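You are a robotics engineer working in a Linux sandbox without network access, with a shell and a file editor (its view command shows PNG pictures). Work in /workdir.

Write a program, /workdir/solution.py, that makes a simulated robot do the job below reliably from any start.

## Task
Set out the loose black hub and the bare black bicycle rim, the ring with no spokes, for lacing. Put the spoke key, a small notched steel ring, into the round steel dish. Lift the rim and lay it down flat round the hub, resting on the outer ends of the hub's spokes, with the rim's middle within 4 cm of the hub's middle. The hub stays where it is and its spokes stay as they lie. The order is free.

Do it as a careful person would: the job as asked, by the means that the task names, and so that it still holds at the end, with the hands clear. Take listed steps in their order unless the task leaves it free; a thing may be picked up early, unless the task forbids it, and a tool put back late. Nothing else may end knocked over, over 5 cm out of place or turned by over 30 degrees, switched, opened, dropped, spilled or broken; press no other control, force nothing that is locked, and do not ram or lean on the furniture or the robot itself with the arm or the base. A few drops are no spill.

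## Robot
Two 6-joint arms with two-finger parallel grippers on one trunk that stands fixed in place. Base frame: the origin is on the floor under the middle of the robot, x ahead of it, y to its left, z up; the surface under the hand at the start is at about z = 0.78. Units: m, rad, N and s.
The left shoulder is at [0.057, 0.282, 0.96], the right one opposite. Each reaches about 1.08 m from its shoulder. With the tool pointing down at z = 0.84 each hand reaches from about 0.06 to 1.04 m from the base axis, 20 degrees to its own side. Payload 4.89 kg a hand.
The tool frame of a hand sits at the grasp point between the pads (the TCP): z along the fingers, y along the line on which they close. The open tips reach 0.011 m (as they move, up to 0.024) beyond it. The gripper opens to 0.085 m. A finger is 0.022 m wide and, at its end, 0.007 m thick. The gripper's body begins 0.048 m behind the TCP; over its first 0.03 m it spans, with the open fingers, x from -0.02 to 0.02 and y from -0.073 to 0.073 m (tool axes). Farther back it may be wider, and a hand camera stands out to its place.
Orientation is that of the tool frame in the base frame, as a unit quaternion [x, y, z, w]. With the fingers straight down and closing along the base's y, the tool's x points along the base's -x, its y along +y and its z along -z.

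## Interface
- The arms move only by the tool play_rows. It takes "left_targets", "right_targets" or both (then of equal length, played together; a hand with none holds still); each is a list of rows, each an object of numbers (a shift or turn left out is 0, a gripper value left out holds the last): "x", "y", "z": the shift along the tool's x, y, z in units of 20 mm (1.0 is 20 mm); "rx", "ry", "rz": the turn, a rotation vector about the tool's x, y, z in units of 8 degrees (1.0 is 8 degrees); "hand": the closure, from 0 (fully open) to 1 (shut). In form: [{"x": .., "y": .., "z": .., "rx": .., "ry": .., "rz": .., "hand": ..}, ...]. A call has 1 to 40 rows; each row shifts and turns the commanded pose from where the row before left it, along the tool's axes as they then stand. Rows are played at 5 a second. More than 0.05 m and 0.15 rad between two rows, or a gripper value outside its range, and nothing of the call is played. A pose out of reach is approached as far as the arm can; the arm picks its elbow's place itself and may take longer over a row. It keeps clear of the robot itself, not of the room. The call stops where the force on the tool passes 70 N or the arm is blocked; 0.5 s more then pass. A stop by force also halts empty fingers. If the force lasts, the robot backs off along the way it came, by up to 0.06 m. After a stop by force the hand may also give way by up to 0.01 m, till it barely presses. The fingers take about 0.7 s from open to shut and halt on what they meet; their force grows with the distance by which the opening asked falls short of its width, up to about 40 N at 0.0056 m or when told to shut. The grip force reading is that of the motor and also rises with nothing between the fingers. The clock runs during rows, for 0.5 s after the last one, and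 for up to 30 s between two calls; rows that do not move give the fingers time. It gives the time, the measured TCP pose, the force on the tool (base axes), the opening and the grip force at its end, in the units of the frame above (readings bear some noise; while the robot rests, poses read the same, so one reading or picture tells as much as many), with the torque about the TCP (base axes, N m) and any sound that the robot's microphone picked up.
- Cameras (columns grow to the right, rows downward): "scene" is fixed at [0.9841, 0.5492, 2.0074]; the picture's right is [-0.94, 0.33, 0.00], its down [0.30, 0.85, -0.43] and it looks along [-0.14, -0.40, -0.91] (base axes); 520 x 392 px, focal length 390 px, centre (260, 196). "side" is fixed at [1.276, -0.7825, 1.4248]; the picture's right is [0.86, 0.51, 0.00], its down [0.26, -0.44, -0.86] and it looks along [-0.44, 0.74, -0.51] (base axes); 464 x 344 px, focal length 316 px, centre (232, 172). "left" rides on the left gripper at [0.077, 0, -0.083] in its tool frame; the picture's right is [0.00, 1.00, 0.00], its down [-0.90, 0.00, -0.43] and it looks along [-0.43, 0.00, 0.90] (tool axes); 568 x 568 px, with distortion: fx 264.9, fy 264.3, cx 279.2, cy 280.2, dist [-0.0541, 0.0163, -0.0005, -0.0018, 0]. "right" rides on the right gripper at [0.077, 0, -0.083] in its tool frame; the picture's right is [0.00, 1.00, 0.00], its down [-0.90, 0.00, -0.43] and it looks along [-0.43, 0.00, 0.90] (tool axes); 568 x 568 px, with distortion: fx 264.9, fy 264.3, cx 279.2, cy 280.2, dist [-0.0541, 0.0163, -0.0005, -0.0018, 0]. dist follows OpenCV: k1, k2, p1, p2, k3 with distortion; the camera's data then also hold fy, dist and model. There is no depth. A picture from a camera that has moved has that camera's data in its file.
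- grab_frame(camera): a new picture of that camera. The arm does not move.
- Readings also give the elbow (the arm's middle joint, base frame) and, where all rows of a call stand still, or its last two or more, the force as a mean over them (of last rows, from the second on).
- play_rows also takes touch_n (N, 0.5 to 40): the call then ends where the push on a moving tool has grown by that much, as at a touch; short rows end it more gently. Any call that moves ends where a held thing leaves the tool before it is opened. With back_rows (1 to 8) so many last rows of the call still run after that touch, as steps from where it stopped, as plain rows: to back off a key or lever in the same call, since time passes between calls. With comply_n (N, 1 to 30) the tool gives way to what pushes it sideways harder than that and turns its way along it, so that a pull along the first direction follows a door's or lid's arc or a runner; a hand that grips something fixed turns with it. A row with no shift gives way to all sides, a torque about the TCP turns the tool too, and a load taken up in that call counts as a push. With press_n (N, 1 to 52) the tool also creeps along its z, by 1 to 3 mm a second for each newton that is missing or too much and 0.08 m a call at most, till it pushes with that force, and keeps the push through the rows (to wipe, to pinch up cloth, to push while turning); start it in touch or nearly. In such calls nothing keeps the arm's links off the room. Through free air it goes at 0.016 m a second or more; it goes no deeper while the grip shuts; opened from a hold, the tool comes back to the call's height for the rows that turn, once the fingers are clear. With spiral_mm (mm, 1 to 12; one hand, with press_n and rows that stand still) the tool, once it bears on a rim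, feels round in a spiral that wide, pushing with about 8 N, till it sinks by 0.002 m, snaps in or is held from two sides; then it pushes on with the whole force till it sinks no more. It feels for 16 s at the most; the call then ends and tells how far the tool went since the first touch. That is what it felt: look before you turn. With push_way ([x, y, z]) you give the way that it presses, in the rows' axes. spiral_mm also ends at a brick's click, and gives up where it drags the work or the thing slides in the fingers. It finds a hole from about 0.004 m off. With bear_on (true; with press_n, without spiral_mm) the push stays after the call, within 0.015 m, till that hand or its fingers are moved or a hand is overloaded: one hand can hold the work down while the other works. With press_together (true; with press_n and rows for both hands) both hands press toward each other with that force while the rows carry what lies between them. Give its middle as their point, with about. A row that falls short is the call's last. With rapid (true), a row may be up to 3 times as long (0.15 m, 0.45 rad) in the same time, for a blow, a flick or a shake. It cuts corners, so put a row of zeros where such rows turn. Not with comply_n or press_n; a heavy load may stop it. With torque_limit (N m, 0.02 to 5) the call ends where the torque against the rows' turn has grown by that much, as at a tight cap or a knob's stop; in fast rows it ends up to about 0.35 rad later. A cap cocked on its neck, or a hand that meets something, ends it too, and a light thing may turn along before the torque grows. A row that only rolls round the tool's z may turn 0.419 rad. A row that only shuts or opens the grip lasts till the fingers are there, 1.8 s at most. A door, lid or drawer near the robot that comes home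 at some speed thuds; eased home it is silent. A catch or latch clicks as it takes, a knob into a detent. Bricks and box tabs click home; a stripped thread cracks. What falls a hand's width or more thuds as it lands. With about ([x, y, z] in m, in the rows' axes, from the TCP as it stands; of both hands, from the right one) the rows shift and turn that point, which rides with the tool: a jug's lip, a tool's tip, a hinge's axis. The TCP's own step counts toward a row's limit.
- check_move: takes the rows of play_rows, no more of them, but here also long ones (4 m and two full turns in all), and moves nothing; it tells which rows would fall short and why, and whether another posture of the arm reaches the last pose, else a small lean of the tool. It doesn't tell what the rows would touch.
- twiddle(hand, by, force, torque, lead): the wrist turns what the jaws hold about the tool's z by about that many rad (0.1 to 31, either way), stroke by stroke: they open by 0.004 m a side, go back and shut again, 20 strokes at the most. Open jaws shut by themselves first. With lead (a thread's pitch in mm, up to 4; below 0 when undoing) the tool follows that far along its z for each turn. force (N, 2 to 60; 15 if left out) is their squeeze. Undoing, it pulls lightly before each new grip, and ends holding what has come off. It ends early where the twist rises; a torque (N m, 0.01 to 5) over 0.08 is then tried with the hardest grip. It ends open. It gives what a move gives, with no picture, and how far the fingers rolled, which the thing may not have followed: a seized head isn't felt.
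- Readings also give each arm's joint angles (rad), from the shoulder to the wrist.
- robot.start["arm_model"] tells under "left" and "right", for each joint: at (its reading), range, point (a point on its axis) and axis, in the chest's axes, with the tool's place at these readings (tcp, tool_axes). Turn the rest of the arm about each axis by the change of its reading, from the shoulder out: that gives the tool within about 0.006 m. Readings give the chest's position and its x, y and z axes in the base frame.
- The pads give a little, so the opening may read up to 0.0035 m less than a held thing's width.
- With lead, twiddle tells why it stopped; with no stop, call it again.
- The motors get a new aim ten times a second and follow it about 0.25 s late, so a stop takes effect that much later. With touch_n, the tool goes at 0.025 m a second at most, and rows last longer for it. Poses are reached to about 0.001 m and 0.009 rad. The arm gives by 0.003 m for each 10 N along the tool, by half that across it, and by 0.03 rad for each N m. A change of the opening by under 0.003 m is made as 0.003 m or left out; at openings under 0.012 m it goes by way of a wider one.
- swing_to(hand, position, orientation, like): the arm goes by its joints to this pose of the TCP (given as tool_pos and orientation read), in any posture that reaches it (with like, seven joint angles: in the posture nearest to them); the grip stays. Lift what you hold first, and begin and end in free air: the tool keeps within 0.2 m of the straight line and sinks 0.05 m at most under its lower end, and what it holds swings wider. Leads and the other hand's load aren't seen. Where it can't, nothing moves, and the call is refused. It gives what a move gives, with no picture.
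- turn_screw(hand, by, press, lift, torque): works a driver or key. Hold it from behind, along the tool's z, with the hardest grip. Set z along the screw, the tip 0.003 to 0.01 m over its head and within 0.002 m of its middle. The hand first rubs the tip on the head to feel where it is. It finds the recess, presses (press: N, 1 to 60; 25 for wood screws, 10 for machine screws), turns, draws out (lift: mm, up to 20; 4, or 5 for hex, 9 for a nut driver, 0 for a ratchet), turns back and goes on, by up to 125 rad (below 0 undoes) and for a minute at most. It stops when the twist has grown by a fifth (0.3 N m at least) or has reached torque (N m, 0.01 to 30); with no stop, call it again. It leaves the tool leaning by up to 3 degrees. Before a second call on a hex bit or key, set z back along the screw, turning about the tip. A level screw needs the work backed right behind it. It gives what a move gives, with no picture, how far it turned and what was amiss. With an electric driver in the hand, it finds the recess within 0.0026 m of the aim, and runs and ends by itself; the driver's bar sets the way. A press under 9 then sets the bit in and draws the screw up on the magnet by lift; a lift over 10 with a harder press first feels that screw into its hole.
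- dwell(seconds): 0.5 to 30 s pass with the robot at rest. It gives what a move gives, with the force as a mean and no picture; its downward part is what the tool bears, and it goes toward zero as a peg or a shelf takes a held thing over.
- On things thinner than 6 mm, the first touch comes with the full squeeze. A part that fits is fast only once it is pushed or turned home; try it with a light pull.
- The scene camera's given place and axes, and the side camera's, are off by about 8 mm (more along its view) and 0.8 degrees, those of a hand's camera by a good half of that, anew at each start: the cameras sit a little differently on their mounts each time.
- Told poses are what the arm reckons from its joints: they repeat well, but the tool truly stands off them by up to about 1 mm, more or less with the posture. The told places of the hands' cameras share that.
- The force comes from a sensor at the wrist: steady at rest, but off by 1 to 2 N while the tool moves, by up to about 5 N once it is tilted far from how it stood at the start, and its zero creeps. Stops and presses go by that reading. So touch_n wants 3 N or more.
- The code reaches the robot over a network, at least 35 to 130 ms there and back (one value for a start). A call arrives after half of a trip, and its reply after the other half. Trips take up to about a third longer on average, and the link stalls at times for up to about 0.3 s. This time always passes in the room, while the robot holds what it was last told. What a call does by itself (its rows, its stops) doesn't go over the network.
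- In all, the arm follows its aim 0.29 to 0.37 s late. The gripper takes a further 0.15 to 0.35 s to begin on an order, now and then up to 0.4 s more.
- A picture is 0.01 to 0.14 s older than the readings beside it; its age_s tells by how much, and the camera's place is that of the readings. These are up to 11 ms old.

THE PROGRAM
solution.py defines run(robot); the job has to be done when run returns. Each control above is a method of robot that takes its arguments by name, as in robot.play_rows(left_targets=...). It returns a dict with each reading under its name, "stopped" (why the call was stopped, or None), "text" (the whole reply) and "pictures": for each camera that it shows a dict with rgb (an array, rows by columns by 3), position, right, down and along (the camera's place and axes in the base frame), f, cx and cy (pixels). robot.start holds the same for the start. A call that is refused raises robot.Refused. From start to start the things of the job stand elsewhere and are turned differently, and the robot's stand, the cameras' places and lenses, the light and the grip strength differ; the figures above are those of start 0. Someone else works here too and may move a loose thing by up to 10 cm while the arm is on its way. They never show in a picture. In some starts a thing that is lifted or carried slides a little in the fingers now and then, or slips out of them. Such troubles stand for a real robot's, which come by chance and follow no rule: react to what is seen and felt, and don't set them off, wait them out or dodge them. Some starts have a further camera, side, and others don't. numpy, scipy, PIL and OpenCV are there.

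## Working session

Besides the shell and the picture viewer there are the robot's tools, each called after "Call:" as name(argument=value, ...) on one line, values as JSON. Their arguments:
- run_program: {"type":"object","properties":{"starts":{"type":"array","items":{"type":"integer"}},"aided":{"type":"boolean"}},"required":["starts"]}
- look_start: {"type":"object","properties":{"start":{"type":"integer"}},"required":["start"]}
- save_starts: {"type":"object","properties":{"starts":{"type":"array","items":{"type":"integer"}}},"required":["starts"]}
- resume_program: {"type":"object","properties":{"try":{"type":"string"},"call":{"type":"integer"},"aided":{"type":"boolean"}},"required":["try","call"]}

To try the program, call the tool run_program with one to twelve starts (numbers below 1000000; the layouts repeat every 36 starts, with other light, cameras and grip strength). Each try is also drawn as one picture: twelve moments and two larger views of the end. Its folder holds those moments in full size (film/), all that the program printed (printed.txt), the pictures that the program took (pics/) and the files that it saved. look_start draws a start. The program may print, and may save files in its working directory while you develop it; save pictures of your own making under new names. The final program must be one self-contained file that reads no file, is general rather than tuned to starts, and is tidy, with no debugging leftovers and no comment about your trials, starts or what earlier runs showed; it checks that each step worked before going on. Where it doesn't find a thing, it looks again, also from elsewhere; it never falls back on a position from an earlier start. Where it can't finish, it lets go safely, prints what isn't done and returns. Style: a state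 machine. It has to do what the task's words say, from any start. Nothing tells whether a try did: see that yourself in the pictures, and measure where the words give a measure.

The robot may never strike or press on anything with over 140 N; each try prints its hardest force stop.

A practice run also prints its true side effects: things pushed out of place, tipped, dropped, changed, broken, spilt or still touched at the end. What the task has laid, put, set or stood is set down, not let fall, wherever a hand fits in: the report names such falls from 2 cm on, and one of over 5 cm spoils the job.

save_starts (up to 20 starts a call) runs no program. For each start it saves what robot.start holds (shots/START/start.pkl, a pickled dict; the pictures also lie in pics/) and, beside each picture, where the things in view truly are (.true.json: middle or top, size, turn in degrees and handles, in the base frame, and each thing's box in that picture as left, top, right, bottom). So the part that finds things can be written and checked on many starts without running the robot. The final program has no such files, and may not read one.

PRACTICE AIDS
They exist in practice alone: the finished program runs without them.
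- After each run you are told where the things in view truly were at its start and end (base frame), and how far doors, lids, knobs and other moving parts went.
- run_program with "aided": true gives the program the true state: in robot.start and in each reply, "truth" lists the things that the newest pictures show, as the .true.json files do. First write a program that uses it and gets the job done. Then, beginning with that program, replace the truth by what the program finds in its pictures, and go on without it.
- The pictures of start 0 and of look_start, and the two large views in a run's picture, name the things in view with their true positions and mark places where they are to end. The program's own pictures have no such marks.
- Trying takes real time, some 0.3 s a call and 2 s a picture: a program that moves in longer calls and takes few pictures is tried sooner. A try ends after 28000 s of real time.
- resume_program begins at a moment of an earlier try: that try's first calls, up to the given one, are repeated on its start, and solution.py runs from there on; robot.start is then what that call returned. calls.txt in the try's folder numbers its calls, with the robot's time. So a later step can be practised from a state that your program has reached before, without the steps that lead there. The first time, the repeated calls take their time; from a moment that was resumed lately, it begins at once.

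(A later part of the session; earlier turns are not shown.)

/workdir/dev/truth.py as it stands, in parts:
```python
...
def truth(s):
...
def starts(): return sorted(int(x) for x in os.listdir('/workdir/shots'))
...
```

```bash
cd /workdir && cat src/job.py; cat dev/build.py; cat dev/wrap.py
```

```text
class Job:
    """The state machine: each state is a method that returns the next one."""

    def __init__(self, robot):
        self.robot = robot
        self.hands = Hands(robot)
        self.arms = {hand: Arm(robot.start, hand) for hand in HANDS}
        self.mounts = {hand: np.zeros(6) for hand in HANDS}
        self.visits = collections.Counter()
        self.hub = self.dish = self.key = self.rim = self.rim_view = None
        self.key_way = self.gripped_at = None
        self.widest = {'left': 75, 'right': 105}
        self.key_done = self.rim_done = self.rim_tried = False

    def run(self):
        state = self.calibrate_cameras
        try:
            while state:
                self.visits[state] += 1
                state = state()
        except self.robot.Refused as refusal:
            print('The robot refused a move:', refusal)
            self.let_go()
        if not self.key_done:
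            print('Not done: the spoke key was not seen in the dish.')
        if not self.rim_done:
            print('Not done: the rim was not seen lying flat round the hub.')
        if self.key_done and self.rim_done:
            print('Done: the key is in the dish and the rim lies %.0f mm off the middle of the hub.'
                  % (1000 * flat_distance(self.rim.middle, self.hub)))

    # Looking

    def look(self, hand):
        picture = self.robot.grab_frame(camera=hand)['pictures'][hand]
        return View(picture, self.hands.tool(hand), self.hands.opening(hand), self.mounts[hand])

    def park(self, hand):
        if not self.hands.at({hand: PARKED[hand]}, 0.02):
            self.hands.move({hand: PARKED[hand]})

    def look_at(self, hand, spot, distance, slant=0.0, yaw=0.0):
        """Look at a spot of the table from this far, the line of sight slanting ahead by that much."""
        axes = facing_down(yaw, max(slant - 0.16, 0))
        camera = at_height(spot, TABLE) - distance * facing_down(yaw, slant)[:, 2]
        self.hands.move({hand: (camera - axes @ CAMERA_PLACE, axes)})
        return self.look(hand)

    def search(self, hand, finder, first, lookouts, likely, sure):
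        """Look from spot to spot; what seems likely is looked at again from straight above."""
        self.park(OTHER[hand])
        spots = ([] if first is None else [first]) + [np.r_[spot, TABLE] for spot in lookouts]
        for yaw, spot in itertools.product((0.0, -0.9), spots):
            for distance in (0.38, 0.3, 0.3):
                view = self.look_at(hand, spot, distance, yaw=yaw)
                place, score = finder(view, spot, 0.28)
                if score > sure and flat_distance(place, spot) < 0.06:
                    return place, view
                if score < likely or flat_distance(place, spot) < 0.02:
                    break
                spot = place
        return None, None

    def calibrate_cameras(self):
        views = {hand: [] for hand in HANDS}
        for x, y, z, yaw in CALIBRATION_POSES:
            x += 0.05 * (self.visits[self.calibrate_cameras] - 1)
            self.hands.move({hand: ([x, y + {'left': 0.3, 'right': -0.2}[hand], z], facing_down(yaw)) for hand in HANDS})
            for hand in HANDS:
                views[hand].append(self.look(hand))
        mounts = {hand: calibrate(views[hand]) for hand in HANDS}
        self.mounts.update({hand: mount for hand, mount in mounts.items() if mount is not None})
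        if any(mount is None for mount in mounts.values()) and self.visits[self.calibrate_cameras] < 2:
            return self.calibrate_cameras
        return self.seek_hub

    def seek_hub(self):
        self.hub, _ = self.search('left', find_hub, None, HUB_LOOKOUTS, 0.4, 0.55)
        return self.seek_dish

    # The key

    def seek_dish(self):
        self.dish, _ = self.search('right', find_dish, self.dish, BENCH_LOOKOUTS, 0.4, 0.52)
        return self.after_key if self.dish is None else self.seek_key

    def seek_key(self):
        self.key_done = False
        self.key, view = self.search('right', find_key, self.key, BENCH_LOOKOUTS, 0.45, 0.53)
        if self.key is None:
            return self.after_key
        if flat_distance(self.key, self.dish) < DISH_RADIUS:
            dish, score = find_dish(view, self.key, 0.07)
            if score > 0.45 and flat_distance(self.key, dish) < DISH_RADIUS - KEY_RADIUS:
                self.key_done = True
                return self.after_key
        return self.take_key if self.visits[self.take_key] < MOST_TRIES else self.after_key

    def take_key(self):
        hands = self.hands
        view = self.look_at('right', self.key, 0.23)
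        key, score = find_key(view, self.key, 0.02)
        if score < 0.5:
            return self.seek_key
        place, yaw, self.key_way = plan_key_grip(view, key, self.dish, None if self.rim_tried else self.hub)
        axes, on_table = facing_down(yaw), TABLE + tip_reach(KEY_OPENING)
        hands.move({'right': (at_height(place, on_table + 0.065), axes)}, opening=KEY_OPENING)
        if hands.move({'right': (at_height(place, on_table + 0.016), axes)}, step=0.005, touch_n=4):
            self.key, score = find_key(self.look('right'), key, 0.01)
            if score > 0.5:
                place += self.key - key
                hands.move({'right': (at_height(place, on_table + 0.012), axes)},
                           {'right': (at_height(place, on_table - 0.006), axes)}, step=0.002, touch_n=4)
                if hands.tool('right')[0][2] < on_table + 0.0075:
                    hands.shift(['right'], UP * 0.0035)
                    hands.grip(['right'], 0)
                    if hands.holds('right', KEY_WIDTHS):
                        return self.carry_key
        return self.release_key

    def carry_key(self):
        """Carry the key just high enough to pass the spokes, and up over the dish's lip at the last."""
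        hands = self.hands
        self.gripped_at, axes = hands.tool('right')
        path = [self.gripped_at + shift for shift in self.key_way]
        start, level = path[-1], self.gripped_at[2]
        high = level + DISH_TOP - TABLE + 0.015
        low = level + 0.022 if not self.rim_tried else high
        if self.hub is not None:
            nearest = flat_distance(np.linspace(start, self.dish, 40), self.hub).min() - KEY_RADIUS
            low = max(low, level + 0.014 + (HUB_TOP - TABLE) * min(1, 1.15 - nearest / SPOKE_LENGTH))
        length = flat_distance(start, self.dish)
        short_of_dish = [self.dish + (start - self.dish) * min(1, gap / length) for gap in (0.16, DISH_RADIUS + 0.035)]
        path += [at_height(start, low), at_height(short_of_dish[0], low),
                 at_height(short_of_dish[1], max(low, high)), at_height(self.dish, max(low, high))]
        arrived = hands.move(*({'right': (point, axes)} for point in path), step=0.025)
        return self.lay_key if arrived and hands.holds('right', KEY_WIDTHS) else self.release_key

    def lay_key(self):
        hands = self.hands
        position, axes = hands.tool('right')
        dish, score = find_dish(self.look('right'), self.dish, 0.025, least_seen=0.4)
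        if score > 0.35:
            self.dish = dish
            hands.move({'right': (at_height(dish, position[2]), axes)},
                       {'right': (at_height(dish, self.gripped_at[2] + DISH_FLOOR - TABLE + 0.012), axes)}, step=0.012)
            return self.release_key
        hands.move({'right': (at_height(self.gripped_at + self.key_way[1], position[2]), axes)}, step=0.025)
        self.release_key()
        return self.seek_dish

    def release_key(self):
        """Set down what the fingers still hold, open them and rise; the key is then sought below the hand."""
        hands = self.hands
        if hands.holds('right', KEY_WIDTHS):
            hands.set_down(['right'], {'right': TABLE + 0.015}, touch_n=3)
        hands.grip(['right'], KEY_OPENING)
        self.key = hands.tool('right')[0]
        hands.shift(['right'], UP * 0.08)
        return self.seek_key

    def after_key(self):
        return self.finish if self.rim_tried or self.hub is None else self.seek_rim

    # The rim

    def seek_rim(self):
        self.rim_tried = True
        self.park('right')
        hub, score = find_hub(self.look_at('left', self.hub, 0.35), self.hub, 0.12)
        if score > 0.55:
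            self.hub = hub
        spots = ([] if self.rim is None else [self.rim.middle]) + [np.r_[spot, MAT] for spot in RIM_LOOKOUTS]
        for spot in spots:
            for _ in range(3):
                slant = np.arcsin(np.clip((spot[0] - 0.75) / 0.6, 0.19, 0.65))
                self.rim_view = self.look_at('left', spot, 0.6, slant)
                place, score = find_rim(self.rim_view, spot, 0.3)
                if score < 0.4:
                    break
                if flat_distance(place, spot) < 0.08:
                    self.rim, agreeing = Rim(place).fitted([self.rim_view], 0.03)
                    if agreeing > 0.6:
                        return self.judge_rim
                spot = place
        return self.after_rim

    def judge_rim(self):
        off, flat = flat_distance(self.rim.middle, self.hub), norm(self.rim.tilt) < np.radians(2.5)
        tired = self.visits[self.take_rim] >= MOST_TRIES
        self.rim_done = flat and off < (0.035 if tired else 0.02)
        return self.after_rim if self.rim_done or tired else self.take_rim

    def take_rim(self):
        """One hand can't hold the rim level, so both pinch its wall, as nearly opposite as they reach."""
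        hands = self.hands
        grips = self.rim_grips()
        if grips is None:
            return self.after_rim
        hover = {hand: (position + RIM_HOVER, axes) for hand, (position, axes) in grips.items()}
        hands.move({hand: (position + RIM_HOVER * 2, axes) for hand, (position, axes) in grips.items()}, hover,
                   opening=RIM_OPENING)
        rim, agreeing = self.rim.fitted([self.rim_view] + [self.look(hand) for hand in HANDS], 0.01)
        if agreeing < 0.4 or not hands.at(hover, 0.01):
            return self.release_rim
        shift = at_height(rim.middle - self.rim.middle, 0)
        self.rim = Rim(self.rim.middle + shift, self.rim.tilt)
        grips = {hand: (position + shift, axes) for hand, (position, axes) in grips.items()}
        if not hands.move({hand: (position + UP * 0.045, axes) for hand, (position, axes) in grips.items()}, grips,
                          step=0.005, touch_n=6):
            blocked = 'left' if 'left' in hands.reading['stopped'] else 'right'
            if not hands.at(grips, 0.01):
                self.widest[blocked] = max(self.widest[blocked] - 7.5, 50)
                return self.release_rim
            hands.shift(HANDS, UP * 0.002)
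        self.gripped_at = {hand: hands.tool(hand) for hand in HANDS}
        hands.aim.update(self.gripped_at)
        hands.grip(HANDS, 0)
        return self.carry_rim if len(self.holding_rim()) == 2 else self.release_rim

    def rim_grips(self):
        if norm(self.rim.tilt) < np.radians(1.5):
            self.rim = Rim(at_height(self.rim.middle, MAT + RIM_HEIGHT / 2))
        grips = {hand: plan_rim_grip(self.arms[hand], side, self.widest[hand], self.rim, self.hub, self.dish)
                 for hand, side in zip(HANDS, (1, -1))}
        return None if any(grip is None for grip in grips.values()) else grips

    def holding_rim(self):
        return [hand for hand in HANDS if self.hands.holds(hand, RIM_WIDTHS)]

    def carry_rim(self):
        """Go slowly, so that a rim that slips from one hand doesn't drag the hub along."""
        goal = at_height(self.hub, MAT + RIM_HEIGHT / 2)
        yaw = 0.0
        if self.dish is not None:
            away = (goal - self.dish) * [1, 1, 0]
            goal += away / norm(away) * np.clip(RIM_RADIUS + DISH_RADIUS + 0.03 - norm(away), 0, 0.015)
            yaw = next((yaw for yaw in np.radians(sorted(range(-40, 41, 5), key=abs))
                        if all(clears_dish(self.rim.carried(pose, goal, yaw), self.dish)
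                               for pose in self.gripped_at.values())), 0.0)
        start = at_height(self.rim.middle, goal[2])
        lift = [(start + UP * RIM_LIFT / 2, 0), (start + RIM_HOVER, 0)]
        across = zip(np.linspace(start + RIM_HOVER, goal + UP * RIM_LIFT, 6)[1:], np.linspace(0, yaw, 6)[1:])
        for stage in (lift, across, [(goal + UP * 0.025, yaw)]):
            legs = [{hand: self.rim.carried(pose, *place) for hand, pose in self.gripped_at.items()} for place in stage]
            if not self.hands.move(*legs, step=0.012, loaded=True) or len(self.holding_rim()) < 2:
                break
        moved = np.mean([self.hands.tool(hand)[0] - self.gripped_at[hand][0] for hand in HANDS], 0)
        self.rim = Rim(self.rim.middle + at_height(moved, 0))
        return self.release_rim

    def release_rim(self):
        """Lower the hands that still hold the rim until it rests, then open and rise."""
        hands = self.hands
        lowest = dict.fromkeys(HANDS, MAT + 0.02)
        holding = self.holding_rim()
        if len(holding) == 1:
            hands.grip([OTHER[holding[0]]], RIM_RELEASE)
        if holding:
            hands.set_down(holding, lowest, touch_n=7)
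        for hand in holding * 3:
            high = hands.tool(hand)[0][2] > self.gripped_at[hand][0][2] + 0.007
            if high and hands.holds(hand, RIM_WIDTHS):
                hands.set_down([hand], lowest, touch_n=5)
        hands.grip(HANDS, RIM_RELEASE)
        hands.move(*({hand: (hands.tool(hand)[0] + offset, hands.tool(hand)[1]) for hand in HANDS}
                     for offset in (UP * 0.045, RIM_HOVER + UP * 0.02)), step=0.025)
        return self.seek_rim

    def after_rim(self):
        """The key is checked once more, now that the hands have been past the dish."""
        return self.finish if self.dish is None else self.seek_key

    # The end

    def finish(self):
        for hand in HANDS:
            self.park(hand)

    def let_go(self):
        holding = [hand for hand in HANDS if self.hands.holds(hand, (0.004, FULL_OPENING))]
        if holding:
            self.hands.set_down(holding, dict.fromkeys(HANDS, TABLE + 0.02), touch_n=7)
            self.hands.grip(holding, KEY_OPENING)
        self.hands.shift(HANDS, UP * 0.1)


def run(robot):
    Job(robot).run()
import sys
parts=[open('/workdir/src/%s.py'%n).read().strip('\n') for n in ('view','find','plan','motion','job')]
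s='\n\n\n'.join(parts)+'\n'
open('/workdir/dev/clean.py','w').write(s)
if len(sys.argv)>1: s+=open('/workdir/dev/%s.py'%sys.argv[1]).read()
open('/workdir/solution.py','w').write(s)
compile(s,'solution.py','exec'); print(len(s.splitlines()),'lines')


# ---- practice logging only ----
import pickle as _pk, sys as _sys, traceback as _tb
_run = run
def run(robot):
    log = open('log.txt', 'w'); frames = []; T = {}
    np.set_printoptions(precision=3, suppress=True, linewidth=200)
    def say(*a): print(*a, file=log, flush=True)
    job = Job(robot); H = job.hands; cur = ['']; t = lambda: H.reading['time_s']
    def note(f):
        for x in f.get('truth', []) or []:
            n = x['name']
            if n in ('spoke key', 'bicycle rim', 'spoked rear hub', 'steel parts dish'):
                c = np.array(x['centre'])
                if n in T and norm(T[n] - c) > 0.0035: say('      TRUE', n, T[n], '->', c, 'tilt', x.get('tilt'))
                T[n] = c
    note(robot.start)
    look = job.look
    grab = robot.grab_frame
    class R:
        Refused = robot.Refused; start = robot.start
        def grab_frame(s, camera):
            f = grab(camera=camera); note(f)
            frames.append((cur[0], camera, dict(f['pictures'][camera], rgb=cv2.imencode('.png', np.asarray(f['pictures'][camera]['rgb']))[1]), [x for x in f.get('truth', []) or [] if 'leaf' not in x['name']], dict(H.reading, truth=None, pictures=None, arm_model=None), job.mounts[camera]))
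            return f
        def play_rows(s, **k):
            r = robot.play_rows(**k); note(r)
            if r['stopped'] or cur[0] in ('carry_rim', 'carry_key'):
                say('    play', r['time_s'], (r['stopped'] or '')[:62], *[(h[0], r[h + '_tool_pos'], r[h + '_ft_force'], r[h + '_opening'], r[h + '_grasp_force']) for h in HANDS if h + '_targets' in k])
            return r
    job.robot = H.robot = R()
    g = globals() if 'find_key' in globals() else None
    G = Job.run.__globals__
    def spy(name, fmt):
        f = G[name]
        def w(*a, **k):
            out = f(*a, **k); say('    ', name, '#%d' % (len(frames) - 1), fmt(out)); return out
        G[name] = w
    for n in ('find_key', 'find_dish', 'find_hub', 'find_rim'): spy(n, lambda o: '%s %.2f' % (o[0][:2], o[1]))
    spy('plan_key_grip', lambda o: '%s yaw %.0f slide %s dab %s' % (o[0], np.degrees(o[1]), o[2][1], o[2][4:5]))
    spy('plan_rim_grip', lambda o: o and 'bearing %.0f z %s' % (np.degrees(np.arctan2(abs(o[0][1]-job.rim.middle[1]), job.rim.middle[0]-o[0][0])), o[1][:, 2]))
    spy('calibrate', lambda o: o if o is None else (np.degrees(o[:3]), o[3:] * 1e3))
    fitted = Rim.fitted
    def fw(s, views, spread):
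        r, q = fitted(s, views, spread); say('     fitted', len(views), r.middle, np.degrees(r.tilt).round(1), 'q %.2f' % q); return r, q
    Rim.fitted = fw
    def state(name):
        f = getattr(Job, name)
        def w(s):
            cur[0] = name; say(name, t()); return f(s)
        setattr(Job, name, w)
    for n in dir(Job):
        if n.split('_')[0] in ('calibrate', 'seek', 'take', 'carry', 'lay', 'release', 'judge', 'finish', 'check'): state(n)
    try: job.run()
    except Exception: say(_tb.format_exc()); raise
    finally:
        say('END', t(), job.key_done, job.rim_done, T); _pk.dump(frames, open('frames.pkl', 'wb'))
```

```bash
cd /workdir && cat dev/summ.py dev/truth.py dev/trace.py | head -80; ls runs | tail -30; ls shots | wc -l
```

```text
import sys,glob,re
for f in sorted(glob.glob('/workdir/runs/%s_start*/log.txt'%sys.argv[1])):
    L=open(f).read().splitlines()
    g=lambda k:[l.strip() for l in L if k in l]
    tilt=[int(l.split('tilt')[1]) for l in g('TRUE bicycle')]
    print(f.split('/')[-2],'key x%d rim x%d'%(sum(l.startswith('take_key') for l in L),sum(l.startswith('take_rim') for l in L)),
      [x.split('] ',1)[1] for x in g('plan_key_grip')][-1:], [x.split('bearing')[-1] for x in g('plan_rim_grip')[:2]],'tilts',tilt[:4],
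      'F',re.findall(r', ([\d.]+)\)',g("('l'")[0])[:1] if g("('l'") else '', 'hub',[x[20:] for x in g('TRUE spoked')], 'q',min([float(x.split('q ')[1]) for x in g('fitted')] or [0]))
import json,glob,pickle,os
import numpy as np
def truth(s):
    T={}; sp=[]
    for f in sorted(glob.glob(f'/workdir/shots/{s}/pics/*.true.json')):
        for t in json.load(open(f))['things']:
            if t['name']=='spoke':
                if not any(x['pivot']==t['pivot'] for x in sp): sp.append(t)
            else: T[t['name']]=t
    T['spokes']=sp
    return T
def start(s): return pickle.load(open(f'/workdir/shots/{s}/start.pkl','rb'))
def starts(): return sorted(int(x) for x in os.listdir('/workdir/shots'))
if __name__=='__main__':
    for s in starts():
        T=truth(s); d=start(s)
        print(s, list(d['pictures']), 'L',d['left_tool_pos'],'R',d['right_tool_pos'],'chest',d['chest position'])
        for k,t in T.items():
            if k!='spokes': print('    ',k,t['centre'],t['size'],t['yaw'],t['tilt'],t['foot_top_z'])
import pickle,sys,numpy as np
F=pickle.load(open(sys.argv[1]+'/frames.pkl','rb'))
for i,(st,cam,p,T,r,m) in enumerate(F):
    h=[x for x in T if x['name']=='spoked rear hub']
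    sp=[x for x in T if x['name']=='spoke']
    print(i,st,cam,r['time_s'],h and {k:v for k,v in h[0].items() if k not in('name','size','box')},len(sp))
007_start5
008_start0
008_start13
008_start2
008_start25
008_start5
008_start7
009_start2
009_start5
009_start7
010_start0
010_start12
011_start13
011_start2
011_start20
011_start34
011_start5
011_start7
012_start34
013_start34
014_start1
015_start34
016_start34
017_start34
018_start14
018_start25
018_start26
018_start3
018_start31
018_start34
36
```

```bash
cd /workdir && python3 - <<'E'
import sys; sys.path.insert(0,'dev')
from truth import *
for s in starts():
    T=truth(s)
    print(s, 'hub',T['spoked rear hub']['centre'][:2], 'key',T.get('spoke key',{}).get('centre',[0,0])[:2],'dish',T.get('steel parts dish',{}).get('centre',[0,0])[:2])
E
python3 dev/summ.py 018; grep -A8 '^carry_rim' runs/018_start25/log.txt | cut -c1-260 | head -30
```

```text
0 hub [0.687, 0.29] key [0.447, 0.053] dish [0.46, -0.168]
1 hub [0.637, 0.34] key [0.385, -0.066] dish [0.377, -0.213]
2 hub [0.637, 0.24] key [0.432, 0.125] dish [0.428, -0.28]
3 hub [0.637, 0.24] key [0.488, 0.035] dish [0.445, -0.329]
4 hub [0.637, 0.34] key [0.435, 0.128] dish [0.362, -0.073]
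5 hub [0.587, 0.29] key [0.407, 0.118] dish [0.384, -0.154]
6 hub [0.637, 0.29] key [0.429, 0.115] dish [0.436, -0.06]
7 hub [0.587, 0.29] key [0.439, 0.137] dish [0.323, -0.084]
8 hub [0.637, 0.29] key [0.411, -0.033] dish [0.426, -0.172]
9 hub [0.637, 0.29] key [0.403, 0.295] dish [0.397, -0.093]
10 hub [0.587, 0.29] key [0.381, -0.028] dish [0.394, -0.195]
11 hub [0.637, 0.34] key [0.459, 0.277] dish [0.439, -0.108]
12 hub [0.637, 0.29] key [0.55, 0.186] dish [0.387, -0.177]
13 hub [0.687, 0.34] key [0.376, 0.138] dish [0.422, -0.195]
14 hub [0.687, 0.29] key [0.554, 0.076] dish [0.481, -0.077]
15 hub [0.687, 0.34] key [0.576, -0.099] dish [0.438, -0.135]
16 hub [0.587, 0.34] key [0.48, -0.196] dish [0.418, -0.034]
17 hub [0.637, 0.29] key [0.317, 0.15] dish [0.384, -0.197]
18 hub [0.637, 0.24] key [0.422, -0.168] dish [0.479, -0.325]
19 hub [0.687, 0.34] key [0.566, -0.049] dish [0.412, -0.096]
20 hub [0.637, 0.24] key [0.475, -0.118] dish [0.357, -0.152]
21 hub [0.637, 0.24] key [0.493, 0.118] dish [0.445, -0.193]
22 hub [0.637, 0.29] key [0.36, 0.082] dish [0.421, -0.219]
23 hub [0.637, 0.29] key [0.359, -0.014] dish [0.43, -0.214]
24 hub [0.687, 0.29] key [0.464, -0.022] dish [0.46, -0.222]
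25 hub [0.637, 0.29] key [0.387, 0.099] dish [0.424, -0.036]
26 hub [0.587, 0.29] key [0.43, 0.156] dish [0.335, -0.019]
27 hub [0.587, 0.29] key [0.425, 0.106] dish [0.342, -0.14]
28 hub [0.637, 0.34] key [0.474, 0.194] dish [0.406, -0.083]
29 hub [0.587, 0.29] key [0.351, 0.017] dish [0.375, -0.265]
30 hub [0.687, 0.24] key [0.461, -0.039] dish [0.459, -0.245]
31 hub [0.637, 0.24] key [0.484, 0.004] dish [0.454, -0.25]
32 hub [0.637, 0.34] key [0.456, 0.083] dish [0.484, -0.206]
33 hub [0.687, 0.34] key [0.46, 0.037] dish [0.48, -0.19]
34 hub [0.637, 0.29] key [0.526, 0.031] dish [0.389, -0.191]
35 hub [0.587, 0.29] key [0.384, -0.054] dish [0.386, -0.273]
018_start14 key x1 rim x2 ['yaw -10 slide [-0.023  0.019  0.002] dab []'] [' 74 z [ 0.33   0.089 -0.94 ]', ' 74 z [ 0.56   0.157 -0.814]'] tilts [7, 0, 8, 8] F ['33.3'] hub [] q 0.74
018_start25 key x1 rim x1 ['yaw 0 slide [0.    0.    0.002] dab []'] [' 75 z [ 0.168  0.045 -0.985]', ' 81 z [ 0.515  0.084 -0.853]'] tilts [1, 2, 3, 0] F ['45.1'] hub [] q 0.69
018_start26 key x3 rim x1 ['yaw 0 slide [0.    0.    0.002] dab []'] [' 75 z [ 0.  0. -1.]', ' 94 z [ 0.485  0.193 -0.853]'] tilts [0, 1, 1, 0] F ['41.0'] hub [] q 0.79
018_start3 key x1 rim x1 ['yaw 0 slide [-0.023  0.019  0.002] dab []'] [' 75 z [ 0.168  0.045 -0.985]', ' 84 z [ 0.498 -0.044 -0.866]'] tilts [1, 1, 1, 0] F ['40.2'] hub [] q 0.68
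018_start31 key x1 rim x1 ['yaw 0 slide [-0.03   0.     0.002] dab []'] [' 75 z [ 0.168  0.045 -0.985]', ' 86 z [ 0.506  0.128 -0.853]'] tilts [0, 0, 0, 1] F ['35.7'] hub [] q 0.76
018_start34 key x1 rim x1 ['yaw 40 slide [-0.014 -0.037  0.002] dab [array([-0.017,  0.006,  0.   ])]'] [' 75 z [ 0.168  0.045 -0.985]', ' 86 z [ 0.512  0.274 -0.814]'] tilts [1, 4, 4, 1] F ['20.8'] hub [] q 0.73
carry_rim 74.9
      TRUE bicycle rim [1.046 0.246 0.799] -> [1.02  0.246 0.896] tilt 1
    play 77.7  ('l', [0.9456, 0.5162, 0.9072], [-0.4, -3.1, -4.5], 0.0136, 45.1) ('r', [0.9776, -0.0307, 0.9149], [1.1, 3.8, -4.3], 0.0124, 45.3)
      TRUE bicycle rim [1.02  0.246 0.896] -> [0.634 0.29  0.892] tilt 2
    play 85.5  ('l', [0.5387, 0.5538, 0.9081], [-0.3, -2.6, -3.4], 0.0132, 45.2) ('r', [0.6178, 0.0103, 0.9138], [0.9, 3.0, -4.9], 0.0124, 45.0)
      TRUE bicycle rim [0.634 0.29  0.892] -> [0.634 0.291 0.816] tilt 3
    play 87.6  ('l', [0.5385, 0.5541, 0.8339], [-2.0, 0.2, -1.8], 0.0132, 45.0) ('r', [0.6189, 0.0103, 0.8407], [1.6, 0.8, -4.2], 0.0124, 44.9)
release_rim 87.6
      TRUE bicycle rim [0.634 0.291 0.816] -> [0.635 0.291 0.803] tilt 0
```

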